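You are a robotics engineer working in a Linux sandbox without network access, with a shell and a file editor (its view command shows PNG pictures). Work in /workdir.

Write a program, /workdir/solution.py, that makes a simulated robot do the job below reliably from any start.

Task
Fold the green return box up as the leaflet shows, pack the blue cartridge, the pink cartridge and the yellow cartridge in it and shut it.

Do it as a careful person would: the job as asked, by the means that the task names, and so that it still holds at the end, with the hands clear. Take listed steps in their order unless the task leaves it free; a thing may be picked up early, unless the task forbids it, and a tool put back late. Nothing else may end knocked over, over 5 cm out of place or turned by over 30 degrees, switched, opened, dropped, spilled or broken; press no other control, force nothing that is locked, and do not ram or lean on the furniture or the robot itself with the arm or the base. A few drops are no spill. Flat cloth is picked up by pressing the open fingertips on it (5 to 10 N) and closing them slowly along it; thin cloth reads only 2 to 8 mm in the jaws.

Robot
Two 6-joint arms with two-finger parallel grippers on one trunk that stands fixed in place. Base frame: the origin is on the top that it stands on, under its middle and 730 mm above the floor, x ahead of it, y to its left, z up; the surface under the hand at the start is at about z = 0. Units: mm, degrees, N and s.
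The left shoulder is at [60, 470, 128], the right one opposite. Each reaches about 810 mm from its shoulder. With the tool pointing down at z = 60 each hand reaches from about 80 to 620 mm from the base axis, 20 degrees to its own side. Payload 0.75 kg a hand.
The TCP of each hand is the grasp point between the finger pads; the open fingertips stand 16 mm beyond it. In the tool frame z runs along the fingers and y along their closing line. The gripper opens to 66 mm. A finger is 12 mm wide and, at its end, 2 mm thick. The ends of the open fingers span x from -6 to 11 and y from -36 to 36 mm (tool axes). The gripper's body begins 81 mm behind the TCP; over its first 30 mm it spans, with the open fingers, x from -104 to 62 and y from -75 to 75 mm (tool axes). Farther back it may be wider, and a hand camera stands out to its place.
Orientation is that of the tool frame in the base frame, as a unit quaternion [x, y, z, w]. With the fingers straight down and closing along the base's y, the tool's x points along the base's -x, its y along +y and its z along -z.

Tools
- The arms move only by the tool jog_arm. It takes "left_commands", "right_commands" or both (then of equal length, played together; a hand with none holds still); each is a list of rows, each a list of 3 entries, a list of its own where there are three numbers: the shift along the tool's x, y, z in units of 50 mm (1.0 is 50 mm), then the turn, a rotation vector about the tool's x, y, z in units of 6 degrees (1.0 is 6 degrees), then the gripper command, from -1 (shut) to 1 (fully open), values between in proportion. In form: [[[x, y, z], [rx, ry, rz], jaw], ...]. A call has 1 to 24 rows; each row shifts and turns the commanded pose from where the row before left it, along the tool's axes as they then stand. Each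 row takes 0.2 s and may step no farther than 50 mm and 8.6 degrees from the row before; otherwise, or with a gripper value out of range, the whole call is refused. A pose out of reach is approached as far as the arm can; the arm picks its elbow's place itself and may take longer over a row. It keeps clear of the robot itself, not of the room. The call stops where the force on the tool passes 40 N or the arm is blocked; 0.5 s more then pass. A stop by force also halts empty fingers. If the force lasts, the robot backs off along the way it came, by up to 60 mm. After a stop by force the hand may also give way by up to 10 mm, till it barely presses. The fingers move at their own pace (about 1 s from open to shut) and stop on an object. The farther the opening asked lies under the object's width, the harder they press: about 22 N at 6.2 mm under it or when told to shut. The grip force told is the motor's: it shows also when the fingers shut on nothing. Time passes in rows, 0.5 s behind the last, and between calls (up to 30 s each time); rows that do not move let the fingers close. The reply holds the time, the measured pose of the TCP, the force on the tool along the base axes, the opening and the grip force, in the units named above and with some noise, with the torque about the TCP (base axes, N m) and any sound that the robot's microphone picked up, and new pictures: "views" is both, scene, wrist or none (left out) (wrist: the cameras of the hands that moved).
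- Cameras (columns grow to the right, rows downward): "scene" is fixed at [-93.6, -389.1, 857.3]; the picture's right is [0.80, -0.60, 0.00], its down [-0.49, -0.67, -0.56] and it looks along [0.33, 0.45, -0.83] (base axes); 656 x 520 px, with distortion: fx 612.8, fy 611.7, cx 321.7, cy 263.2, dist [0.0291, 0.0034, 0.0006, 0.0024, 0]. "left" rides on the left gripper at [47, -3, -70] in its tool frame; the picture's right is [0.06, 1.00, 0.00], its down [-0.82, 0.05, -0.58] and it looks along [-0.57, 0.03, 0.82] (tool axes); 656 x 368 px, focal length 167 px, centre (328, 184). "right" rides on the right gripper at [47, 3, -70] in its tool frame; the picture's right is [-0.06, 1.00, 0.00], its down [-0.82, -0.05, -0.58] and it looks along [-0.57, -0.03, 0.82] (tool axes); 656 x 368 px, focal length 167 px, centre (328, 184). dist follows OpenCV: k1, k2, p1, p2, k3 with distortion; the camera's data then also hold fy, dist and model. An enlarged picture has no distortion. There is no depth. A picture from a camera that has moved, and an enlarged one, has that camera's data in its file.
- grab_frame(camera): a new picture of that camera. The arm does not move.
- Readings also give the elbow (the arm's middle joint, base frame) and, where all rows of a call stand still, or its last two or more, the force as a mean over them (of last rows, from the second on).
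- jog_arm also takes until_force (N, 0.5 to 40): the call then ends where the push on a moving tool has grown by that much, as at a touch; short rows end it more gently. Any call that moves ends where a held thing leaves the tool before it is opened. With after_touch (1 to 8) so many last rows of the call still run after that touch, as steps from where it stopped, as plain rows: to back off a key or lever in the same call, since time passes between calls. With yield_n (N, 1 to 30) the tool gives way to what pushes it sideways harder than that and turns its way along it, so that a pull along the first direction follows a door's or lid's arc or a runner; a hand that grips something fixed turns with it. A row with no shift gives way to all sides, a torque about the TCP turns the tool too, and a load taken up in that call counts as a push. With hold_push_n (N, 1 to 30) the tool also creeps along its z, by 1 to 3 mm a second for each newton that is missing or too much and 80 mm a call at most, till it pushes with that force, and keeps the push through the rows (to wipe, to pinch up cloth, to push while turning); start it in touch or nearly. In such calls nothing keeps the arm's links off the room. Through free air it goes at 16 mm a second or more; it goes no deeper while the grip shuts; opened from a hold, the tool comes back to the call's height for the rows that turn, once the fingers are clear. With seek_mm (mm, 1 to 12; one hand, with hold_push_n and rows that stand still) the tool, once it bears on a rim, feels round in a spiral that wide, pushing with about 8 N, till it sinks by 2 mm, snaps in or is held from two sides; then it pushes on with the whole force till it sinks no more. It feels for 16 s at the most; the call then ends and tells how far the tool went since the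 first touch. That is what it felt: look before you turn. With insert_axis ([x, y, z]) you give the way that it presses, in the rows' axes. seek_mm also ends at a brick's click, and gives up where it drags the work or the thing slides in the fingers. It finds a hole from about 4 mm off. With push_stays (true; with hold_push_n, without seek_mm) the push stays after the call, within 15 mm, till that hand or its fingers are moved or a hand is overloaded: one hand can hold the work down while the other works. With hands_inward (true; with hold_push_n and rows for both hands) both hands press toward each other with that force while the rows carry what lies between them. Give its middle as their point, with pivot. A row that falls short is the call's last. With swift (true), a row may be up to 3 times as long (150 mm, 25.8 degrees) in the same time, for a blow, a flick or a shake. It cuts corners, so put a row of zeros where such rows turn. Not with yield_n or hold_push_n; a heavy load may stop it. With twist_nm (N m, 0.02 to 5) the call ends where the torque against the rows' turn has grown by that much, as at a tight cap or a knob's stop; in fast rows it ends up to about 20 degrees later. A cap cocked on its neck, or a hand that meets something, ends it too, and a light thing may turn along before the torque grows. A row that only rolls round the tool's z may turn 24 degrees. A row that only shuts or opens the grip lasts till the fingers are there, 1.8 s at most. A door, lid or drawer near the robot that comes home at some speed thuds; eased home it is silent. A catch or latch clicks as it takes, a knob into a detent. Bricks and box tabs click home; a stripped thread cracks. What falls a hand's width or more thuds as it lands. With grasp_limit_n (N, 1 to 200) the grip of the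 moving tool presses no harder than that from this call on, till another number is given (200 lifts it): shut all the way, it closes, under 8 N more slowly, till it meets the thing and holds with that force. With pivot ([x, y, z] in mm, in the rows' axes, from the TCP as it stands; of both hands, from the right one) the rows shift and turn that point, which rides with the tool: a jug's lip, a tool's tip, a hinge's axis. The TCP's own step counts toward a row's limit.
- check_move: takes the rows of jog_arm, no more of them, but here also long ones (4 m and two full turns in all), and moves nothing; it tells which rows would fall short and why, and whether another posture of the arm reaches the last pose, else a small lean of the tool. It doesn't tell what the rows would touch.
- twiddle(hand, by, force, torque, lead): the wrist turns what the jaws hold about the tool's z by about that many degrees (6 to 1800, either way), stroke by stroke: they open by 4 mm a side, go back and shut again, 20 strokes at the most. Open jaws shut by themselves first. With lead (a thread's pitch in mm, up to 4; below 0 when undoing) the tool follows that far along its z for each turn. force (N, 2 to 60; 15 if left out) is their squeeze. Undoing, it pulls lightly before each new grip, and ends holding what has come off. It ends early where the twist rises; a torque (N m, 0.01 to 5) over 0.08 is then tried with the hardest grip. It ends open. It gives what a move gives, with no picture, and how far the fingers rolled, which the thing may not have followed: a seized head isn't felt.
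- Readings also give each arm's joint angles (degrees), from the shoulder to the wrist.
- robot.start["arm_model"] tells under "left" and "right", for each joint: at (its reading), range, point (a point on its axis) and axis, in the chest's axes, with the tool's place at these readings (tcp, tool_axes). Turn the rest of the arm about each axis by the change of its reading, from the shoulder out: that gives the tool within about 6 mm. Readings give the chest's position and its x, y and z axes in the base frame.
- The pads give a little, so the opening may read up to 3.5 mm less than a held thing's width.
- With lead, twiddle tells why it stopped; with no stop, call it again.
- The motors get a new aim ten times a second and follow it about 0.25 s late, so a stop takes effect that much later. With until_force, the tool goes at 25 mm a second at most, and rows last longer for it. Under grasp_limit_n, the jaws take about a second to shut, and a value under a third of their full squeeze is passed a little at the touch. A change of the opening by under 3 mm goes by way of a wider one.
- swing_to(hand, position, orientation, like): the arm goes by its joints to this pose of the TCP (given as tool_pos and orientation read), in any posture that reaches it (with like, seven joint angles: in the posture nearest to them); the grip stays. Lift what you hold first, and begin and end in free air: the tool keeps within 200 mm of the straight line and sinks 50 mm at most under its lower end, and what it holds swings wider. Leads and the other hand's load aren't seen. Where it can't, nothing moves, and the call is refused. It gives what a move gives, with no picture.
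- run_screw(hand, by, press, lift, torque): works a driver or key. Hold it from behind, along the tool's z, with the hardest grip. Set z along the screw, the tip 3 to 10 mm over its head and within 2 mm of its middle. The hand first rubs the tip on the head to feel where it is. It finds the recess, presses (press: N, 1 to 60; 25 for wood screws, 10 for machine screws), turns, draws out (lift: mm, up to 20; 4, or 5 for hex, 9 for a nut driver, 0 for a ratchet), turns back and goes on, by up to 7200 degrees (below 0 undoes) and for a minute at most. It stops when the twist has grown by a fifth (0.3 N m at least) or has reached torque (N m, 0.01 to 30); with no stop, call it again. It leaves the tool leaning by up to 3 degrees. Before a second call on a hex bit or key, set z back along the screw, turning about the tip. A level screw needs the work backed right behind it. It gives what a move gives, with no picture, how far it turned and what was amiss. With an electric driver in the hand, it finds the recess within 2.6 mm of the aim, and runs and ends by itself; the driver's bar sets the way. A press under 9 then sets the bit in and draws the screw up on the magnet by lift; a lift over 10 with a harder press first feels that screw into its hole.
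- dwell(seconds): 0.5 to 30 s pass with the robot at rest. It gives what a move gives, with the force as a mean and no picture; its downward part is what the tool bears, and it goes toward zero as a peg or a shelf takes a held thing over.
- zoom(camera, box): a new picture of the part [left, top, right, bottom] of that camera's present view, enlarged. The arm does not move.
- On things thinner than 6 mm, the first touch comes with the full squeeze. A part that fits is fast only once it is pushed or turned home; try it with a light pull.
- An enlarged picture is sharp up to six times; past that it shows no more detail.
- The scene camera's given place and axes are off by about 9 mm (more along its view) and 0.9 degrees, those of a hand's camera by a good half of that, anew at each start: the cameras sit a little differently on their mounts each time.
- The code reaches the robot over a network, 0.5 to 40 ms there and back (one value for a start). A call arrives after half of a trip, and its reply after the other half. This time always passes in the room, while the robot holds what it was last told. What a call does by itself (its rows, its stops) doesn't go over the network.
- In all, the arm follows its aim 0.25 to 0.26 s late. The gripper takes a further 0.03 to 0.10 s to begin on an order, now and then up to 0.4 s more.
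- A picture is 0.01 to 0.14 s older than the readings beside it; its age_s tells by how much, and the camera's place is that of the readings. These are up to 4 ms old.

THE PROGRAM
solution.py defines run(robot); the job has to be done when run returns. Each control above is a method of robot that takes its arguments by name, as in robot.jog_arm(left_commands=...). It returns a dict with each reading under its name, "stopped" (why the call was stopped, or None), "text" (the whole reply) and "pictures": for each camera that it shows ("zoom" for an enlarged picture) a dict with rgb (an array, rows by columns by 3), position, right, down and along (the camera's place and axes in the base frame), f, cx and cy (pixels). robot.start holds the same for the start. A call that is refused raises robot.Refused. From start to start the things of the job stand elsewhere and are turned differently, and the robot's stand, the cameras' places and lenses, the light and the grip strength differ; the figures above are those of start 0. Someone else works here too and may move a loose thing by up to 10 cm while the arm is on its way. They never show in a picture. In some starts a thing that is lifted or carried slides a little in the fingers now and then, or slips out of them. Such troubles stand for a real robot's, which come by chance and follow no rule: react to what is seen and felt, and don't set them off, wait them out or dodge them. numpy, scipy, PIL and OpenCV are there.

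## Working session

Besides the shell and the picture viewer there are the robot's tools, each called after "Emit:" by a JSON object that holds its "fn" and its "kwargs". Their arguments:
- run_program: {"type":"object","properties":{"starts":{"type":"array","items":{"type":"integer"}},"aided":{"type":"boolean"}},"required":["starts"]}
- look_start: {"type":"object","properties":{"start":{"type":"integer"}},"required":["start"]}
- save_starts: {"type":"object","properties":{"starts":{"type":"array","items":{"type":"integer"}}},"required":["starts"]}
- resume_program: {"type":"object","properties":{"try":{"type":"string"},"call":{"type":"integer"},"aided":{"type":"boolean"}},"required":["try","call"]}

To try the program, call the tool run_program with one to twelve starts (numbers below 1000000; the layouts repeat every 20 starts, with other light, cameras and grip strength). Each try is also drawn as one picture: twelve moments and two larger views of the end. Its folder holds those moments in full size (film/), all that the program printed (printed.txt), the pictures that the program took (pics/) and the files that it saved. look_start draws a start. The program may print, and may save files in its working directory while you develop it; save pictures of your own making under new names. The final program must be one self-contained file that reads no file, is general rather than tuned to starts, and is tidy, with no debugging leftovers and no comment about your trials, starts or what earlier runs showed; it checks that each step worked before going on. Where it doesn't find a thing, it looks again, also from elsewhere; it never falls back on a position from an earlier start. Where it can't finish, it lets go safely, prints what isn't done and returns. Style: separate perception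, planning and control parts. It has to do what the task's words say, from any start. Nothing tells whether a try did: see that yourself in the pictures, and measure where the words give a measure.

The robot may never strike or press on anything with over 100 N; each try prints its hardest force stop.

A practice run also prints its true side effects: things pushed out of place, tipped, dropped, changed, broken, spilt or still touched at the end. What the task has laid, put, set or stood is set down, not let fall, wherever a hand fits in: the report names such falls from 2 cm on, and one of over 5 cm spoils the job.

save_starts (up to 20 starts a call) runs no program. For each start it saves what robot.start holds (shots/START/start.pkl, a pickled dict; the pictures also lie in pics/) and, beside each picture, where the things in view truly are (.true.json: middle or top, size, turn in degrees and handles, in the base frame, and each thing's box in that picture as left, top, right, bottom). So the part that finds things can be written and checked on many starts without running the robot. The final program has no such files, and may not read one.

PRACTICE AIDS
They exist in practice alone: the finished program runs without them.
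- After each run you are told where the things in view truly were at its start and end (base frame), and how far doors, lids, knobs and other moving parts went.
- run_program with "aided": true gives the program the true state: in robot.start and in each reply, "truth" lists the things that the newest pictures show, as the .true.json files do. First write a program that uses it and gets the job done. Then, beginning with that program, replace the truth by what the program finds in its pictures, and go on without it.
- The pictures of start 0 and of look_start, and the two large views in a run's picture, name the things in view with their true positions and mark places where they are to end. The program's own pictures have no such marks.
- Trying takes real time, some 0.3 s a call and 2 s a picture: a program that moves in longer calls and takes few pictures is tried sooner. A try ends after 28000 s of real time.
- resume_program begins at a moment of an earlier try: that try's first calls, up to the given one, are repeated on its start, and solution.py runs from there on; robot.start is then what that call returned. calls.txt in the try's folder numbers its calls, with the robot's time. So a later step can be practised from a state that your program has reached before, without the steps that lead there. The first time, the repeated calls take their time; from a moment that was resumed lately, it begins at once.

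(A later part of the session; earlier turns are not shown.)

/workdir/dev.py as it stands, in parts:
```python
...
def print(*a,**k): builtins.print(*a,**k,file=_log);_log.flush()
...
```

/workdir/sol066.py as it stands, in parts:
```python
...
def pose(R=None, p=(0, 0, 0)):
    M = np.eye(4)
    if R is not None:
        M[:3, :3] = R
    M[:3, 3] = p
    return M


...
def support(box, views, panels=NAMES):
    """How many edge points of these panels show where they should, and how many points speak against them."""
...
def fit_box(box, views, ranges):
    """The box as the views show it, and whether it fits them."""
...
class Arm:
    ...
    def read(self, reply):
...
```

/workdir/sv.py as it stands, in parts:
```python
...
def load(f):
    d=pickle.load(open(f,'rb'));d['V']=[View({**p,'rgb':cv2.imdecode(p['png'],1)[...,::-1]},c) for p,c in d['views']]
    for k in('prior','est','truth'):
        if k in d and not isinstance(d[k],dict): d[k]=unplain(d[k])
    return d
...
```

```bash
cd /workdir; cat > solution.py <<'E'
import numpy as np
def run(robot):
    def show(t,r): print(t,r['left_tool_pos'],r['right_tool_pos'],r['right_gripper_width'],r.get('stopped'));return r
    Z=[[0,0,0],[0,0,0],1]
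    show('up',robot.jog_arm(left_commands=[[[-0.6,0,0],[0,0,0],1]]*4+[[[0,0,0.4],[0,0,0],1]]+[Z]*2,right_commands=[[[0.6,0,0],[0,0,0],1]]*2+[[[0,-0.8,0],[0,0,0],1]]*5))
    show('down',robot.jog_arm(right_commands=[[[0,0,0.8],[0,0,0],1]]*5))
    r=show('stop',robot.jog_arm(right_commands=[[[0,0,0.08],[0,0,0],1]]*20))
    show('zero',robot.jog_arm(right_commands=[Z]*2))
    show('zeroL',robot.jog_arm(left_commands=[Z]*2))
    show('dwell',robot.dwell(seconds=1))
    show('back',robot.jog_arm(right_commands=[[[0,0,-0.8],[0,0,0],1]]*2))
E
python sv.py v/a.png t runs/066_start8/look0091.pk; python sv.py v/b.png p runs/066_start8/look0091.pk; cat src/3vision.py | sed -n 1,330p
```

```text
# ---------------------------------------------------------------- perception

def camera_pose(picture):
    axes = np.stack([picture['right'], picture['down'], picture['along']], 1)
    return pose(nearest_rotation(axes), picture['position'])


class View:
    """A picture, the pose of its camera, and which pixels are green (1), bare (-1) or hidden by something (0)."""

    def __init__(self, picture, camera):
        self.camera = camera
        self.focal = np.array([picture['f'], picture.get('fy', picture['f'])])
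        self.centre = np.array([picture['cx'], picture['cy']]) - 0.5
        rgb = np.ascontiguousarray(picture['rgb'], np.uint8)
        if 'dist' in picture:
            lens = np.array([[self.focal[0], 0, self.centre[0]], [0, self.focal[1], self.centre[1]], [0, 0, 1]])
            rgb = cv2.undistort(rgb, lens, np.asarray(picture['dist'], float))
        self.rgb = cv2.GaussianBlur(rgb.astype(np.float32), (0, 0), 0.6)
        red, green, blue = cv2.split(self.rgb)
        tint = np.minimum((green - red) / (green + red + 10), (green - blue) / (green + blue + 10) + 0.05)
        value = self.rgb.max(2)
        bright = np.percentile(value[tint < 0.08], 85) if (tint < 0.08).any() else 128
        self.green = tint - 0.085
        covered = (self.green < 0) & ((value < 0.4 * bright) | (blue > 1.15 * red) | (self.rgb.min(2) < 0.45 * value))
        covered = cv2.morphologyEx(covered.astype(np.uint8), cv2.MORPH_OPEN, np.ones((5, 5)))
        self.hidden = cv2.dilate(covered, np.ones((5, 5))).astype(np.float32)
        self.kind = np.where(self.green > 0, 1, self.hidden - 1).astype(np.float32)

    def project(self, points, camera=None):
        camera = self.camera if camera is None else camera
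        local = (points - camera[:3, 3]) @ camera[:3, :3]
        return local[..., :2] / np.maximum(local[..., 2:], 1e-3) * self.focal + self.centre

    def rays(self, pixels):
        return np.column_stack([(pixels - self.centre) / self.focal, np.ones(len(pixels))]) @ self.camera[:3, :3].T

    def on_level(self, pixels, height):
        rays = self.rays(pixels)
        return self.camera[:3, 3] + rays * ((height - self.camera[2, 3]) / np.minimum(rays[:, 2:], -1e-3))

    @staticmethod
    def sample(image, pixels, outside=0.0):
        """The image's values at these pixels."""
        if not pixels.size:
            return np.zeros(pixels.shape[:-1], np.float32)
        grid = np.clip(pixels, -9, 9999).astype(np.float32).reshape(len(pixels), -1, 2)
        return cv2.remap(image, grid, None, cv2.INTER_LINEAR, borderValue=outside).reshape(pixels.shape[:-1])


def sweep_poses(views, images, points, weights, xs, ys, yaws):
    """The planar pose at which the weighted points meet the highest values in the images, and that mean value."""
    shifts = np.array(list(product(xs, ys, [0])), np.float32)
    best = (-np.inf, None)
    for yaw in yaws:
        cloud = apply(turn(UP, yaw), points).astype(np.float32) + shifts[:, None]
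        scores = sum(view.sample(image, view.project(cloud, view.camera.astype(np.float32))) @ weights
                     for view, image in zip(views, images))
        if scores.max() > best[0]:
            best = (scores.max(), planar(*shifts[scores.argmax(), :2], yaw))
    return best[1], best[0] / weights[weights > 0].sum()


def search_pose(views, images, points, weights, near, reach, swing, step=12):
    """Coarse to fine search within `reach` mm and `swing` degrees of a planar pose."""
    pitch = step / 2
    while True:
        offsets = np.arange(-int(reach / step), int(reach / step) + 1) * step
        yaws = yaw_of(near) + np.arange(-int(swing / pitch), int(swing / pitch) + 1) * pitch
        blurred = [cv2.GaussianBlur(image, (0, 0), step / 5) for image in images]
        near, score = sweep_poses(views, blurred, points, weights, near[0, 3] + offsets, near[1, 3] + offsets, yaws)
        if step <= 3:
            return near, score
        reach, swing, step, pitch = 1.5 * step, min(swing, 1.5 * pitch), step / 2, pitch / 2


def search_box(box, views, reach, swing, step=12):
    """Where the box, folded as it is, covers most green and least bare top."""
    model = box.moved(np.eye(4))
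    points = np.r_[model.surface()[::3], model.outline()[::2]]
    place, score = search_pose(views, [view.kind for view in views], points, np.ones(len(points), np.float32),
                               box.pose, reach, swing, step)
    return box.moved(place), score


def search_blank(view, near, reach, swing, step):
    """Where the flat blank covers green and has bare top around it."""
    around = (BLANK.edge_points + 14 * BLANK.edge_normals)[::4]
    around = np.insert(around[BLANK.panel_at(around) < 0], 2, 0, axis=1)
    inside = Box(np.eye(4)).surface()[::3]
    weights = np.r_[np.ones(len(inside)), -np.ones(len(around))].astype(np.float32)
    return search_pose([view], [view.kind], np.r_[inside, around], weights, near, reach, swing, step)


def find_blank(views):
    """The flat blank, looked for all over the first view and checked in the others; None if it is not there."""
    guesses = [search_blank(views[0], planar(220, 150, yaw), 260, 24, 16)[0] for yaw in range(0, 360, 45)]
    best = Box(max(guesses, key=lambda guess: sum(search_blank(view, guess, 48, 8, 8)[1] for view in views)))
    return best if (views[0].sample(views[0].kind, views[0].project(best.surface())) > 0).mean() > 0.3 else None


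def find_leaflet(views):
    """The frame of the leaflet's lower edge, from the grid of green drawings on it; None if it is not in view."""
    big = [(u + a, 51 + b) for u in (-103, 103) for a in (-18, 0, 18) for b in (-20, 0, 20)]
    small = [(u + a, v) for u in (-151, -50, 50, 151) for v in (140, 225) for a in (-12, 12)]
    blank = list(product((-190, -170, -30, 0, 30, 55, 155, 185), (20, 50, 80))) + \
        list(product((-203, -101, 0, 101, 203), (110, 143, 188, 260))) + list(product((-103, 103), (2, 100)))
    weights = np.r_[np.ones(len(big + small)), -1.2 * np.ones(len(blank))].astype(np.float32)
    images = [(view.green > -0.01).astype(np.float32) for view in views]
    place, score = search_pose(views, images, on_leaflet(big + small + blank), weights, planar(470, 150, 0), 420, 30)
    return place if score > 0.35 else None


Edges = namedtuple('Edges', 'panels points heights pixels normals')


def first_hits(frames, eye, rays):
    """How far along each ray the nearest panel lies, in lengths of the ray."""
    nearest = np.full(len(rays), np.inf)
    for number, frame in enumerate(frames):
        origin, ways = (eye - frame[:3, 3]) @ frame[:3, :3], rays @ frame[:3, :3]
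        far = ((CARD if origin[2] > CARD / 2 else 0) - origin[2]) / np.where(ways[:, 2] == 0, 1e-9, ways[:, 2])
        hit = (far > 0) & (BLANK.panel_at(origin[:2] + far[:, None] * ways[:, :2]) == number)
        nearest[hit] = np.minimum(nearest[hit], far[hit])
    return nearest


def expected_edges(box, view):
    """The edge points of the box at which the picture should turn from green to something else."""
    frames, eye = box.frames(), view.camera[:3, 3]
    panels, points, outward = BLANK.edge_panels, BLANK.edge_points, BLANK.edge_normals
    eyes = np.einsum('nij,ni->nj', frames[:, :3, :3], eye - frames[:, :3, 3])[panels]
    heights = np.where(eyes[:, 2] > CARD / 2, CARD, 0)
    spots, inside = (placed(frames, panels, points - inset * outward, heights) for inset in (0, 1.5))
    pixels = view.project(spots)
    along = view.project(placed(frames, panels, points + outward[:, ::-1] * (1, -1), heights)) - pixels
    normals = along[:, ::-1] * (1, -1) / np.maximum(np.linalg.norm(along, axis=1, keepdims=True), 1e-6)
    depth = ((pixels - view.project(inside)) * normals).sum(1)
    normals *= np.sign(depth)[:, None]
    rim = ((view.project(placed(frames, panels, points, CARD - heights)) - pixels) * normals).sum(1)
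    keep = (view.sample(view.hidden, pixels, 1.0) < 0.5) & (np.abs(depth) > 0.12)
    index = np.flatnonzero(keep)
    distance = np.linalg.norm(inside[index] - eye, axis=1)
    seen = (1 - first_hits(frames, eye, inside[index] - eye)) * distance < 1.5
    free = np.isinf(first_hits(frames, eye, view.rays(pixels[index] + 2.5 * normals[index])))
    cut, rim = BLANK.edge_cut[index], rim[index]
    index = index[seen & ((free & (cut | (rim < 0.5))) | (cut & (rim > 1.0)))]
    return Edges(panels[index], points[index], heights[index], pixels[index], normals[index])


def edge_offsets(view, edges, reach):
    """How far along its normal each edge shows in the picture (pixels); NaN where it does not."""
    steps = np.arange(-reach, reach + 0.1, 0.5)
    lines = edges.pixels[:, None] + steps[:, None] * edges.normals[:, None]
    green, hidden = view.sample(view.green, lines), view.sample(view.hidden, lines, 1.0)
    ends = (green[:, :-1] > 0) & (green[:, 1:] <= 0) & (hidden[:, 1:] < 0.5)
    offsets = np.where(ends, steps[:-1] + 0.5 * green[:, :-1] / np.maximum(green[:, :-1] - green[:, 1:], 1e-6), np.inf)
    offsets = offsets[np.arange(len(offsets)), np.abs(offsets).argmin(1)]
    return np.where(np.isfinite(offsets), offsets, np.nan)


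def matched_edges(box, view, reach):
    """The expected edges that show, each with the pixel where it does."""
    edges = expected_edges(box, view)
    offsets = edge_offsets(view, edges, reach)
    edges = edges._replace(pixels=edges.pixels + offsets[:, None] * edges.normals)
    return Edges(*(part[np.isfinite(offsets)] for part in edges))


def misfit(view, edges, frames, camera):
    pixels = view.project(placed(frames, edges.panels, edges.points, edges.heights), camera)
    return ((pixels - edges.pixels) * edges.normals).sum(1)


def softened(errors, scale):
    """Residuals whose squares grow only slowly past `scale`."""
    return np.sign(errors) * scale * np.sqrt(np.log1p((errors / scale) ** 2))


def support(box, views, panels=NAMES):
    """How many edge points of these panels show where they should, and how many points speak against them."""
    numbers = [NAMES.index(name) for name in panels]
    found = missing = 0.0
    for view in views:
        edges = expected_edges(box, view)
        offsets = edge_offsets(view, edges, 3)[np.isin(edges.panels, numbers)]
        fits = np.nan_to_num(np.exp(-(offsets / 2.2) ** 4))
        faces = view.project(box.surface()[np.isin(BLANK.face_panels, numbers)])
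        found += fits.sum()
        missing += (1 - fits).sum() + 3 * (view.sample(view.kind, faces) < -0.9).sum()
    return found, missing


def carried_by(name):
    """A panel and all that hang on it."""
    return [name] + [far for child in NAMES if PANELS[child].parent == name for far in carried_by(child)]


def scan_creases(box, views, ranges, step):
    """The box with these creases, the first of which carries the others, at the angles that the views bear out best."""
    def score(option):
        found, missing = support(option, views, carried_by(next(iter(ranges))))
        return found - 0.4 * missing - 0.04 * sum(abs(option[name] - box[name]) for name in ranges)

    grid = product(*(np.arange(low, high + 1, step) for low, high in ranges.values()))
    return max([box] + [box.folded(dict(zip(ranges, angles))) for angles in grid], key=score)


def refine_box(box, views, doubts, reaches=(9, 6, 4, 2.5, 2.5)):
    """Fit the box's pose and the creases in `doubts` (name: degrees) to the edges; also how sure each value is."""
    spread = np.r_[8, 8, 4, 1.0, 0.4, list(doubts.values())]

    def model(values):
        return Box(box.pose @ planar(*values[:3]), {**box.angles, **{
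            name: box[name] + change for name, change in zip(doubts, values[5:])}})

    def residuals(scaled):
        values = scaled * spread
        frames = shift(z=values[3]) @ model(values).frames()
        errors = [misfit(view, edges, frames, view.camera) + values[4] for view, edges in zip(views, matches)]
        return np.r_[softened(np.concatenate(errors), reach / 3) / 1.5, scaled]

    scaled = np.zeros(len(spread))
    for reach in reaches:
        matches = [matched_edges(model(scaled * spread), view, reach) for view in views]
        result = least_squares(residuals, scaled, max_nfev=5)
        scaled = result.x
    errors = np.sqrt(np.diag(np.linalg.inv(result.jac.T @ result.jac))) * spread
    return model(scaled * spread), {'place': np.hypot(*errors[:2]), 'yaw': errors[2], **dict(zip(doubts, errors[5:]))}


def fit_box(box, views, ranges):
    """The box as the views show it, and whether it fits them."""
    if ranges:
        box, _ = refine_box(box, views, {}, (9, 5))
    wide = {name: ranges[name] for name in NAMES if name in ranges and ranges[name][1] - ranges[name][0] > 85}
    if len(wide) == 2:
        box = scan_creases(box, views, wide, 5.0)
    for name in ranges:
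        box = scan_creases(box, views, {name: ranges[name]}, 3.0)
    box, _ = refine_box(box, views, {name: 5.0 if name in ranges else 2.0 for name in NAMES
                                     if name in ranges or box[name]})
    found, missing = support(box, views)
    return box, found > 60 and found > 0.7 * missing


def fit_camera(box, view):
    """The edges of the flat blank in a view whose camera is known only roughly; None if too few show."""
    start = box.pose @ inverse(search_blank(view, box.pose, 64, 16, 8)[0]) @ view.camera
    frames, values = box.frames(), np.zeros(6)
    for reach in (12, 9, 6, 4, 3, 2, 2):
        view.camera = start @ nudge(values)
        edges = matched_edges(box, view, reach)
        values = least_squares(lambda v: np.r_[softened(misfit(view, edges, frames, start @ nudge(v)), reach / 3),
                                               v / (12, 12, 12, 3, 3, 3)], values, max_nfev=6).x
    view.camera = start @ nudge(values)
    found, missing = support(box, [view])
    return matched_edges(box, view, 2) if found > 70 and found > 1.3 * missing else None


Shot = namedtuple('Shot', 'batch camera view edges')
SPREADS = {'scene': [8, 8, 8, 0.7, 0.7, 0.7],
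           **dict.fromkeys(HANDS, [1.2, 1.2, 1.2, 1.5, 1.5, 2.5, 6, 6, 6, 0.6, 0.6, 0.6])}


def calibrate(places, shots):
    """From batches of pictures of the flat blank: its place in each batch, the errors of the cameras and of the
    arms' readings, and how ill each picture fits. A shot's camera is a function of those errors."""
    spread = np.r_[np.concatenate(list(SPREADS.values())), 0.4, [30, 30, 10] * len(places)]

    def unpack(scaled):
        *errors, fringe, moves = np.split(scaled * spread, np.cumsum([*map(len, SPREADS.values()), 1]))
        return [place @ planar(*move) for place, move in zip(places, moves.reshape(-1, 3))], \
            dict(zip(SPREADS, errors)), fringe

    def misfits(scaled):
        found, errors, fringe = unpack(scaled)
        return [misfit(shot.view, shot.edges, np.repeat([found[shot.batch]], len(NAMES), 0), shot.camera(errors)) +
                fringe for shot in shots]

    scaled = np.zeros(len(spread))
    for scale in (20, 3, 1):
        scaled = least_squares(lambda v: np.r_[softened(np.concatenate(misfits(v)), scale) / 3, v], scaled,
                               max_nfev=12).x
    return *unpack(scaled)[:2], [np.mean(np.abs(values)) for values in misfits(scaled)]


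HUES = {'blue': 205, 'pink': 325, 'yellow': 47}
BEARINGS = np.array([(cosd(a), sind(a)) for a in range(0, 360, 10)])


def coloured_patches(view, colour):
    """The pixels of each patch of this colour, together with the white label that it frames."""
    hue, saturation, value = cv2.split(cv2.cvtColor(view.rgb, cv2.COLOR_RGB2HSV))
    bare = view.kind < -0.9
    plain, bright = (np.median(image[bare]) if bare.any() else 0 for image in (saturation, value))
    least = max(0.5, plain + 0.17) if colour == 'yellow' else 0.25
    painted = (np.abs(wrap(hue - HUES[colour])) < 22) & (saturation > least) & (value > 0.4 * bright)
    count, labels = cv2.connectedComponents(cv2.dilate(painted.astype(np.uint8), np.ones((5, 5))))
    _, whites = cv2.connectedComponents(((saturation < 0.3) & (value > 1.25 * bright)).astype(np.uint8))
    areas, patches = np.bincount(whites.ravel()), []
    for label in range(1, count):
        patch = painted & (labels == label)
        if (saturation[patch] > 0.45).sum() > 25:
            touching = np.unique(whites[labels == label])
            patch |= np.isin(whites, touching[areas[touching] < 1.5 * patch.sum()])
            patches.append(np.argwhere(patch)[:, ::-1].astype(float))
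    return patches


def cartridge_sightings(view, colour):
    """Each patch of this colour with the cartridge that fits its outline best: (misfit in mm, cartridge)."""
    sightings = []
    for pixels in coloured_patches(view, colour):
        (x, y), (a, b), yaw = cv2.minAreaRect(view.on_level(pixels, 10)[:, :2].astype(np.float32))
        if not (20 < max(a, b) < 170 and -80 < x < 640 and abs(y) < 520):
            continue
        reach = (pixels @ BEARINGS.T).max(0) + 0.5
        scale = np.linalg.norm(view.camera[:3, 3] - (x, y, 0)) / view.focal[0]
        for size, handicap in ((CARTRIDGE, 0.0), (CARTRIDGE[[0, 2, 1]], 1.5)):
            corners = np.array(list(product((-0.5, 0.5), (-0.5, 0.5), (0, 1)))) * size

            def errors(v):
                return ((view.project(apply(planar(*v[:3]), corners)) @ BEARINGS.T).max(0) - reach) * scale - v[3]
            fits = [least_squares(lambda v: np.r_[errors(v), 2 * v[3]], [x, y, yaw + quarter, 0], max_nfev=15)
                    for quarter in (0, 90)]
            best = min(fits, key=lambda fit: fit.cost)
            sightings.append((np.sqrt(np.mean(best.fun ** 2)) + handicap, Cartridge(planar(*best.x[:3]), size)))
    return sightings
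```

Emit:
{"fn": "run_program", "kwargs": {"starts": [0], "aided": true}}

```text
start 0: the program ran to its end; ended at 12 s after 7 calls; force stops 1, the hardest at 54 N; side effects: none; picture: runs/068_start0/film.png
truly, at the start (base frame, mm): green return box middle [179.0, 153.0, 2.0], turned 6.0 degrees; blue cartridge middle [410.0, -207.0, 8.0], turned 98.0 degrees; green return box inside top [178.0, 155.0, 3.0], turned 6.0 degrees; pink cartridge middle [358.0, -98.0, 8.0], turned -127.0 degrees; yellow cartridge middle [194.0, -164.0, 8.0], turned 111.0 degrees; green return box right side middle [289.0, 165.0, 2.0], turned to -0.0 degrees (shut 90.0, open 0.0); green return box right front ear middle [298.0, 78.0, 2.0], turned to -0.0 degrees (shut 90.0, open 0.0); green return box right back ear middle [280.0, 252.0, 2.0], turned to 0.0 degrees (shut 90.0, open 0.0); leaflet middle [550.0, 201.0, 133.0], turned -88.0 degrees; green return box front wall middle [188.0, 63.0, 2.0], turned to -0.0 degrees (shut 90.0, open 0.0); green return box wall top middle [191.0, 31.0, 2.0], turned to -0.0 degrees (shut 90.0, open 0.0); green return box back wall middle [169.0, 244.0, 2.0], turned to -0.0 degrees (shut 90.0, open 0.0); green return box inner wall middle [195.0, -1.0, 2.0], turned to -0.0 degrees (shut 90.0, open 0.0); green return box right lid wing middle [257.0, 342.0, 2.0], turned to 0.0 degrees (shut 90.0, open 0.0); green return box lid middle [160.0, 329.0, 2.0], turned to -0.0 degrees (shut 90.0, open 0.0); green return box left side middle [69.0, 142.0, 2.0], turned to -0.0 degrees (shut 90.0, open 0.0)
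truly, at the end (base frame, mm): green return box middle [179.0, 153.0, 2.0], turned 6.0 degrees; blue cartridge middle [410.0, -207.0, 8.0], turned 98.0 degrees; green return box inside top [178.0, 155.0, 3.0], turned 6.0 degrees; pink cartridge middle [358.0, -98.0, 8.0], turned -127.0 degrees; yellow cartridge middle [194.0, -164.0, 8.0], turned 111.0 degrees; leaflet middle [550.0, 201.0, 133.0], turned -88.0 degrees; green return box right side middle [289.0, 165.0, 2.0], turned to -0.0 degrees (shut 90.0, open 0.0); green return box right front ear middle [298.0, 78.0, 2.0], turned to -0.0 degrees (shut 90.0, open 0.0); green return box right back ear middle [280.0, 252.0, 2.0], turned to 0.0 degrees (shut 90.0, open 0.0); green return box front wall middle [188.0, 63.0, 2.0], turned to -0.0 degrees (shut 90.0, open 0.0); green return box right lid wing middle [257.0, 342.0, 2.0], turned to 0.0 degrees (shut 90.0, open 0.0); green return box wall top middle [191.0, 31.0, 2.0], turned to -0.0 degrees (shut 90.0, open 0.0); green return box inner wall middle [195.0, -1.0, 2.0], turned to -0.0 degrees (shut 90.0, open 0.0); green return box back wall middle [169.0, 244.0, 2.0], turned to -0.0 degrees (shut 90.0, open 0.0); green return box lid middle [160.0, 329.0, 2.0], turned to -0.0 degrees (shut 90.0, open 0.0); green return box left side middle [69.0, 142.0, 2.0], turned to -0.0 degrees (shut 90.0, open 0.0)
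truly, parts that move: green return box right side turns from 90 (shut) to 0 (open) degrees: -0 at the start, -0 to -0 on the way, -0 at the end; green return box right front ear turns from 90 (shut) to 0 (open) degrees: -0 at the start, -0 to -0 on the way, -0 at the end; green return box right back ear turns from 90 (shut) to 0 (open) degrees: 0 at the start, 0 to 0 on the way, 0 at the end; green return box front wall turns from 90 (shut) to 0 (open) degrees: -0 at the start, -0 to -0 on the way, -0 at the end; green return box wall top turns from 90 (shut) to 0 (open) degrees: -0 at the start, -0 to -0 on the way, -0 at the end; green return box back wall turns from 90 (shut) to 0 (open) degrees: -0 at the start, -0 to -0 on the way, -0 at the end; green return box inner wall turns from 90 (shut) to 0 (open) degrees: -0 at the start, -0 to -0 on the way, -0 at the end; green return box right lid wing turns from 90 (shut) to 0 (open) degrees: 0 at the start, 0 to 0 on the way, 0 at the end
up [438.7, 150.7, 237.5] [254.2, -362.6, 253.1] 66.4 None
down [438.7, 150.8, 237.2] [253.8, -363.0, 56.3] 66.4 None
stop [438.8, 150.7, 236.7] [252.6, -363.6, 16.6] 65.6 stopped in row 14 (right hand): the force on the tool passed its limit at 54 N (the readings are from after the stop); the commanded pose is now the measured one
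zero [438.8, 150.7, 236.6] [252.6, -363.7, 16.7] 65.9 None
zeroL [438.8, 150.7, 236.6] [252.6, -363.7, 16.7] 65.9 None
dwell [438.7, 150.7, 236.5] [252.6, -363.7, 16.7] 66.0 None
back [438.7, 150.7, 236.5] [248.0, -365.9, 90.7] 66.0 None
```

View /workdir/v/b.png

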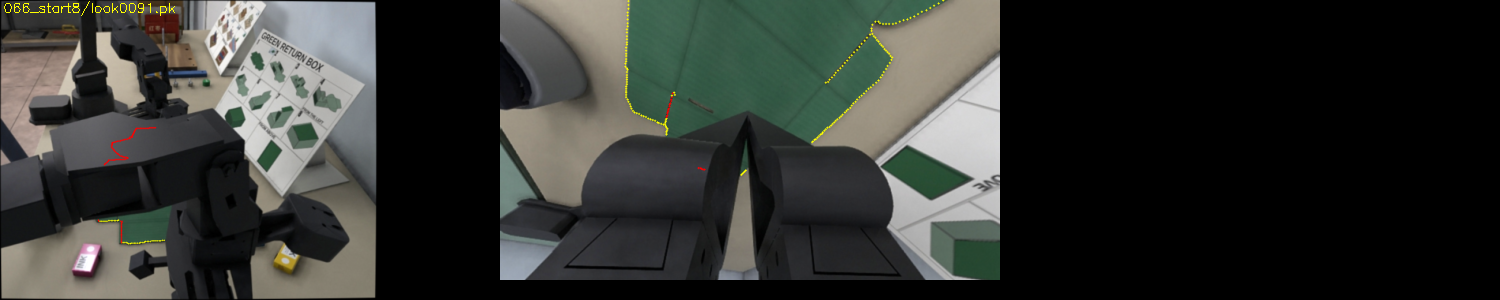

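```bash
cd /workdir; sed -i 's/+\[\[\[0,0,0.4\],\[0,0,0\],1\]\]+\[Z\]\*2/+[[[0,0,-0.6],[0,0,0],1]]+[Z]*2/' solution.py; cat src/3vision.py | sed -n 330,430p; cat sv.py | head -30
```

```text
class Eyes:
    """Takes the pictures and keeps what is known of the room up to date."""

    def __init__(self, robot, arms, room):
        self.robot, self.arms, self.room = robot, arms, room
        self.errors = {name: np.zeros(len(spread)) for name, spread in SPREADS.items()}
        self.places, self.shots = [], []

    def camera_of(self, picture, arm=None):
        """Where the camera of this picture was, as a function of the errors."""
        given = camera_pose(picture)
        if arm is None:
            there = shift(*given[:3, 3])
            return lambda errors: there @ nudge(errors['scene']) @ inverse(there) @ given
        joints, mount = arm.measured, inverse(arm.reading) @ given
        return lambda errors: arm.chain.forward(joints + np.radians(errors[arm.hand][:6])) @ mount @ \
            nudge(errors[arm.hand][6:])

    def view_of(self, picture, arm=None):
        return View(picture, self.camera_of(picture, arm)(self.errors))

    def picture(self, arm=None, around=None):
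        """A new picture of a hand's camera or of the scene's, the latter enlarged around the points given."""
        if around is not None:
            whole = self.view_of(self.robot.start['pictures']['scene'])
            pixels = whole.project(around)
            middle, half = (pixels.max(0) + pixels.min(0)) / 2, np.maximum(np.ptp(pixels, axis=0) / 2 + 25, 60)
            low, high = np.maximum(middle - half, 0), np.minimum(middle + half, whole.kind.shape[::-1])
            if np.all(high - low > 60):
                return self.robot.zoom(camera='scene', box=np.r_[low, high].astype(int).tolist())['pictures']['zoom']
        name = 'scene' if arm is None else arm.hand
        return self.robot.grab_frame(camera=name)['pictures'][name]

    def view(self, arm=None, around=None):
        return self.view_of(self.picture(arm, around), arm)

    def find_all(self, views):
        """Look for the blank, the leaflet and the cartridges; the scene's view comes first."""
        self.room.box = self.room.box or find_blank(views)
        leaflet = find_leaflet(views)
        self.room.leaflet = self.room.leaflet if leaflet is None else leaflet
        for colour in COLOURS:
            self.find_cartridge(colour, views[:1], 7) or self.find_cartridge(colour, views[1:], 5)

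    def find_cartridge(self, colour, views, tolerance):
        """Whether the cartridge shows with an outline that is off by no more than `tolerance` mm."""
        sightings = [sighting for view in views for sighting in cartridge_sightings(view, colour)]
        error, cartridge = min(sightings, key=lambda sighting: sighting[0], default=(np.inf, None))
        if error < tolerance:
            self.room.cartridges[colour] = cartridge
        note_cartridge(self, colour, views, error, cartridge)  # DEV
        return error < tolerance

    def begin_batch(self):
        self.places.append(self.room.box.pose)

    def shoot(self, arm=None):
        """Add a picture of the flat blank to the batch; whether it could be used."""
        picture = self.picture(arm, None if arm else self.room.box.outline())
        view = self.view_of(picture, arm)
        edges = fit_camera(self.room.box, view)
        if edges is not None:
            self.shots.append(Shot(len(self.places) - 1, self.camera_of(picture, arm), view, edges))
        note_shot(self, arm, picture, edges)  # DEV
        return edges is not None

    def end_batch(self):
        """Calibrate on all the pictures that agree; whether the batch was sound. An unsound one is dropped."""
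        batch = len(self.places) - 1
        misfits = calibrate(self.places, self.shots)[2]
        good = [shot for shot, error in zip(self.shots, misfits) if error < 1.6]
        sound = sum(shot.batch == batch for shot in good) >= max(6, 0.75 * sum(s.batch == batch for s in self.shots))
        self.shots = [shot for shot in good if sound or shot.batch != batch]
        if sound:
            self.places, self.errors, _ = calibrate(self.places, self.shots)
            self.room.box = Box(self.places[-1])
            for arm in self.arms:
                arm.offsets = np.radians(self.errors[arm.hand][:6])
        note_calibration(self, misfits, sound)  # DEV
        return sound

    def look(self, arms, ranges=None):
        """Fit the box to new pictures, with the creases in `ranges` (name: lowest and highest angle) unknown."""
        ranges = ranges or {}
        views = [self.view(around=self.room.box.outline())] + [self.view(arm) for arm in arms]
        box, fits = fit_box(self.room.box, views, ranges)
        if not fits:
            views[0] = self.view()
            box, fits = fit_box(search_box(self.room.box, views, 144, 42)[0], views, ranges)
        note_look(self, views, ranges, box, fits)  # DEV
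        if not fits:
            raise Trouble('the box does not show as expected')
        self.room.box = box
        return views


# python sv.py out.png mode files... : show views of look files with the estimate (e), truth (t) or prior (p) drawn
import pickle,sys,glob
for f in sorted(glob.glob('src/[1-3]*.py')): exec(''.join(l for l in open(f) if '# DEV' not in l))
def unplain(o): return globals()[o[0]](*o[1:]) if o else None
def load(f):
    d=pickle.load(open(f,'rb'));d['V']=[View({**p,'rgb':cv2.imdecode(p['png'],1)[...,::-1]},c) for p,c in d['views']]
    for k in('prior','est','truth'):
        if k in d and not isinstance(d[k],dict): d[k]=unplain(d[k])
    return d
if __name__=='__main__':
    rows=[]
    for f in sys.argv[3:]:
        d=load(f);r=[];b=d.get({'e':'est','t':'truth','p':'prior'}.get(sys.argv[2]))
        for v in d['V']:
            im=np.ascontiguousarray(np.clip(v.rgb*1.4,0,255).astype(np.uint8)[...,::-1])
            if b:
                e=expected_edges(b,v);o=edge_offsets(v,e,3)
                for p,k in zip(e.pixels,o): cv2.circle(im,tuple(np.round(p).astype(int).tolist()),1,(0,255,255) if np.isfinite(k) else(0,0,255),-1)
            s=min(500/im.shape[1],300/im.shape[0]);im=cv2.resize(im,None,fx=s,fy=s,interpolation=cv2.INTER_AREA);r.append(cv2.copyMakeBorder(im,0,300-im.shape[0],0,500-im.shape[1],0))
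        r=np.hstack(r+[np.zeros((300,500,3),np.uint8)]*(3-len(r)));cv2.putText(r,f[5:],(3,12),0,0.45,(0,255,255));rows.append(r)
    cv2.imwrite(sys.argv[1],np.vstack(rows))
```

Emit:
{"fn": "run_program", "kwargs": {"starts": [0], "aided": true}}

```text
start 0: the program ran to its end; ended at 11 s after 7 calls; force stops 1, the hardest at 54 N; side effects: none; picture: runs/069_start0/film.png
truly, at the start (base frame, mm): green return box middle [179.0, 153.0, 2.0], turned 6.0 degrees; blue cartridge middle [410.0, -207.0, 8.0], turned 98.0 degrees; green return box inside top [178.0, 155.0, 3.0], turned 6.0 degrees; pink cartridge middle [358.0, -98.0, 8.0], turned -127.0 degrees; yellow cartridge middle [194.0, -164.0, 8.0], turned 111.0 degrees; green return box right side middle [289.0, 165.0, 2.0], turned to -0.0 degrees (shut 90.0, open 0.0); green return box right front ear middle [298.0, 78.0, 2.0], turned to -0.0 degrees (shut 90.0, open 0.0); green return box right back ear middle [280.0, 252.0, 2.0], turned to 0.0 degrees (shut 90.0, open 0.0); leaflet middle [550.0, 201.0, 133.0], turned -88.0 degrees; green return box front wall middle [188.0, 63.0, 2.0], turned to -0.0 degrees (shut 90.0, open 0.0); green return box wall top middle [191.0, 31.0, 2.0], turned to -0.0 degrees (shut 90.0, open 0.0); green return box back wall middle [169.0, 244.0, 2.0], turned to -0.0 degrees (shut 90.0, open 0.0); green return box inner wall middle [195.0, -1.0, 2.0], turned to -0.0 degrees (shut 90.0, open 0.0); green return box right lid wing middle [257.0, 342.0, 2.0], turned to 0.0 degrees (shut 90.0, open 0.0); green return box lid middle [160.0, 329.0, 2.0], turned to -0.0 degrees (shut 90.0, open 0.0); green return box left side middle [69.0,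 142.0, 2.0], turned to -0.0 degrees (shut 90.0, open 0.0)
truly, at the end (base frame, mm): green return box middle [179.0, 153.0, 2.0], turned 6.0 degrees; blue cartridge middle [410.0, -207.0, 8.0], turned 98.0 degrees; green return box inside top [178.0, 155.0, 3.0], turned 6.0 degrees; pink cartridge middle [358.0, -98.0, 8.0], turned -127.0 degrees; yellow cartridge middle [194.0, -164.0, 8.0], turned 111.0 degrees; leaflet middle [550.0, 201.0, 133.0], turned -88.0 degrees; green return box inner wall middle [195.0, -1.0, 2.0], turned to -0.0 degrees (shut 90.0, open 0.0); green return box right side middle [289.0, 165.0, 2.0], turned to -0.0 degrees (shut 90.0, open 0.0); green return box right front ear middle [298.0, 78.0, 2.0], turned to -0.0 degrees (shut 90.0, open 0.0); green return box wall top middle [191.0, 31.0, 2.0], turned to -0.0 degrees (shut 90.0, open 0.0); green return box right back ear middle [280.0, 252.0, 2.0], turned to 0.0 degrees (shut 90.0, open 0.0); green return box front wall middle [188.0, 63.0, 2.0], turned to -0.0 degrees (shut 90.0, open 0.0); green return box right lid wing middle [257.0, 342.0, 2.0], turned to 0.0 degrees (shut 90.0, open 0.0); green return box left front ear middle [78.0, 55.0, 2.0], turned to -0.0 degrees (shut 90.0, open 0.0); green return box back wall middle [169.0, 244.0, 2.0], turned to -0.0 degrees (shut 90.0, open 0.0); green return box lid middle [160.0, 329.0, 2.0], turned to -0.0 degrees (shut 90.0, open 0.0)
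truly, parts that move: green return box right side turns from 90 (shut) to 0 (open) degrees: -0 at the start, -0 to -0 on the way, -0 at the end; green return box right front ear turns from 90 (shut) to 0 (open) degrees: -0 at the start, -0 to -0 on the way, -0 at the end; green return box right back ear turns from 90 (shut) to 0 (open) degrees: 0 at the start, 0 to 0 on the way, 0 at the end; green return box front wall turns from 90 (shut) to 0 (open) degrees: -0 at the start, -0 to -0 on the way, -0 at the end; green return box wall top turns from 90 (shut) to 0 (open) degrees: -0 at the start, -0 to -0 on the way, -0 at the end; green return box back wall turns from 90 (shut) to 0 (open) degrees: -0 at the start, -0 to -0 on the way, -0 at the end; green return box inner wall turns from 90 (shut) to 0 (open) degrees: -0 at the start, -0 to -0 on the way, -0 at the end; green return box right lid wing turns from 90 (shut) to 0 (open) degrees: 0 at the start, 0 to 0 on the way, 0 at the end
up [437.5, 151.0, 275.1] [252.5, -282.5, 251.5] 66.4 None
down [437.5, 150.7, 276.5] [253.1, -283.3, 55.6] 66.4 None
stop [436.7, 151.8, 277.3] [252.1, -283.9, 17.0] 65.2 stopped in row 14 (right hand): the force on the tool passed its limit at 54 N (the readings are from after the stop); the commanded pose is now the measured one
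zero [436.7, 151.8, 278.3] [252.1, -284.0, 17.0] 65.1 None
zeroL [436.8, 151.8, 278.3] [252.1, -284.0, 17.0] 65.2 None
dwell [436.8, 151.8, 278.4] [252.1, -284.0, 17.0] 65.5 None
back [437.6, 150.9, 278.1] [248.9, -286.9, 90.5] 65.7 None
```

```bash
cd /workdir; cat > solution.py <<'E'
import numpy as np
def run(robot):
    def show(t,r): print(t,r['left_tool_pos'],r['right_tool_pos'],r['right_gripper_width'],r.get('stopped'));return r
    Z=[[0,0,0],[0,0,0],1];B=[[[0,0,0.6],[0,0,0],1],Z,[[0,0,-0.6],[0,0,0],1],Z,Z]
    show('up',robot.jog_arm(left_commands=[[[-0.6,0,0],[0,0,0],1]]*4+[[[0,0,-0.6],[0,0,0],1]]+[Z]*2,right_commands=[[[-0.6,0,0],[0,0,0],1]]*2+[[[0,-0.8,0],[0,0,0],1]]*5))
    show('bob',robot.jog_arm(left_commands=B,right_commands=B))
    show('bob',robot.jog_arm(left_commands=B,right_commands=B))
    show('down',robot.jog_arm(right_commands=[[[0,0,0.8],[0,0,0],1]]*5))
    r=show('stop',robot.jog_arm(right_commands=[[[0,0,0.16],[0,0,0],1]]*20))
    show('bob',robot.jog_arm(left_commands=B))
    show('bob',robot.jog_arm(left_commands=B))
E
cat > t8.py <<'E'
import sys;sys.argv=['x'];exec(open('sv.py').read().split("if __name__")[0])
d=load('runs/066_start8/look0091.pk');V=d['V'];p=d['prior']
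print([support(p,[v]) for v in V],[(v.kind==k).mean() for v in V for k in(1,0,-1)])
b,f=fit_box(p,V,{});print(b.pose[:2,3]-p.pose[:2,3],f,[support(b,[v]) for v in V])
im=np.hstack([cv2.resize(np.uint8(127+127*v.kind),(600,400)) for v in V]);cv2.imwrite('v/a.png',im)
E
python t8.py
```

```text
[(np.float64(36.32230471625131), np.float64(368.6776952837487)), (np.float64(160.99959638280473), np.float64(37.00040361719529))] [np.float64(0.0325046904315197), np.float64(0.43580851313320823), np.float64(0.5316867964352721), np.float64(0.25899307396606575), np.float64(0.3431824960233298), np.float64(0.39782443001060447)]
[ 0.80918868 -0.74275453] False [(np.float64(39.64680120105555), np.float64(359.35319879894445)), (np.float64(175.90319268133), np.float64(23.096807318669995))]
```

Emit:
{"fn": "run_program", "kwargs": {"starts": [0], "aided": true}}

```text
start 0: the program ran to its end; ended at 12 s after 7 calls; force stops 1, the hardest at 63 N; side effects: none; picture: runs/070_start0/film.png
truly, at the start (base frame, mm): green return box middle [179.0, 153.0, 2.0], turned 6.0 degrees; blue cartridge middle [410.0, -207.0, 8.0], turned 98.0 degrees; green return box inside top [178.0, 155.0, 3.0], turned 6.0 degrees; pink cartridge middle [358.0, -98.0, 8.0], turned -127.0 degrees; yellow cartridge middle [194.0, -164.0, 8.0], turned 111.0 degrees; green return box right side middle [289.0, 165.0, 2.0], turned to -0.0 degrees (shut 90.0, open 0.0); green return box right front ear middle [298.0, 78.0, 2.0], turned to -0.0 degrees (shut 90.0, open 0.0); green return box right back ear middle [280.0, 252.0, 2.0], turned to 0.0 degrees (shut 90.0, open 0.0); leaflet middle [550.0, 201.0, 133.0], turned -88.0 degrees; green return box front wall middle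 [188.0, 63.0, 2.0], turned to -0.0 degrees (shut 90.0, open 0.0); green return box wall top middle [191.0, 31.0, 2.0], turned to -0.0 degrees (shut 90.0, open 0.0); green return box back wall middle [169.0, 244.0, 2.0], turned to -0.0 degrees (shut 90.0, open 0.0); green return box inner wall middle [195.0, -1.0, 2.0], turned to -0.0 degrees (shut 90.0, open 0.0); green return box right lid wing middle [257.0, 342.0, 2.0], turned to 0.0 degrees (shut 90.0, open 0.0); green return box lid middle [160.0, 329.0, 2.0], turned to -0.0 degrees (shut 90.0, open 0.0); green return box left side middle [69.0, 142.0, 2.0], turned to -0.0 degrees (shut 90.0, open 0.0)
truly, at the end (base frame, mm): green return box middle [179.0, 153.0, 2.0], turned 6.0 degrees; blue cartridge middle [410.0, -207.0, 8.0], turned 98.0 degrees; green return box inside top [178.0, 155.0, 3.0], turned 6.0 degrees; pink cartridge middle [358.0, -98.0, 8.0], turned -127.0 degrees; yellow cartridge middle [194.0, -164.0, 8.0], turned 111.0 degrees; leaflet middle [550.0, 201.0, 133.0], turned -88.0 degrees; green return box right side middle [289.0, 165.0, 2.0], turned to -0.0 degrees (shut 90.0, open 0.0); green return box right front ear middle [298.0, 78.0, 2.0], turned to -0.0 degrees (shut 90.0, open 0.0); green return box right back ear middle [280.0, 252.0, 2.0], turned to 0.0 degrees (shut 90.0, open 0.0); green return box inner wall middle [195.0, -1.0, 2.0], turned to -0.0 degrees (shut 90.0, open 0.0); green return box wall top middle [191.0, 31.0, 2.0], turned to -0.0 degrees (shut 90.0, open 0.0); green return box front wall middle [188.0, 63.0, 2.0], turned to -0.0 degrees (shut 90.0, open 0.0); green return box right lid wing middle [257.0, 342.0, 2.0], turned to 0.0 degrees (shut 90.0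, open 0.0); green return box back wall middle [169.0, 244.0, 2.0], turned to -0.0 degrees (shut 90.0, open 0.0); green return box lid middle [160.0, 329.0, 2.0], turned to -0.0 degrees (shut 90.0, open 0.0)
truly, parts that move: green return box right side turns from 90 (shut) to 0 (open) degrees: -0 at the start, -0 to -0 on the way, -0 at the end; green return box right front ear turns from 90 (shut) to 0 (open) degrees: -0 at the start, -0 to -0 on the way, -0 at the end; green return box right back ear turns from 90 (shut) to 0 (open) degrees: 0 at the start, 0 to 0 on the way, 0 at the end; green return box front wall turns from 90 (shut) to 0 (open) degrees: -0 at the start, -0 to -0 on the way, -0 at the end; green return box wall top turns from 90 (shut) to 0 (open) degrees: -0 at the start, -0 to -0 on the way, -0 at the end; green return box back wall turns from 90 (shut) to 0 (open) degrees: -0 at the start, -0 to -0 on the way, -0 at the end; green return box inner wall turns from 90 (shut) to 0 (open) degrees: -0 at the start, -0 to -0 on the way, -0 at the end; green return box right lid wing turns from 90 (shut) to 0 (open) degrees: 0 at the start, 0 to 0 on the way, 0 at the end
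up [437.5, 151.0, 275.1] [374.0, -282.6, 247.5] 66.4 None
bob [439.2, 149.3, 265.2] [371.6, -283.9, 245.1] 66.4 None
bob [439.2, 149.7, 263.8] [372.1, -283.7, 246.3] 66.4 None
down [439.4, 149.7, 262.5] [370.0, -284.5, 54.6] 66.4 None
stop [439.6, 149.8, 262.7] [371.9, -283.5, 16.9] 65.6 stopped in row 9 (right hand): the force on the tool passed its limit at 63 N (the readings are from after the stop); the commanded pose is now the measured one
bob [439.7, 149.5, 259.7] [371.9, -283.5, 17.0] 65.9 None
bob [439.7, 149.6, 262.2] [372.0, -283.5, 17.0] 65.8 None
```

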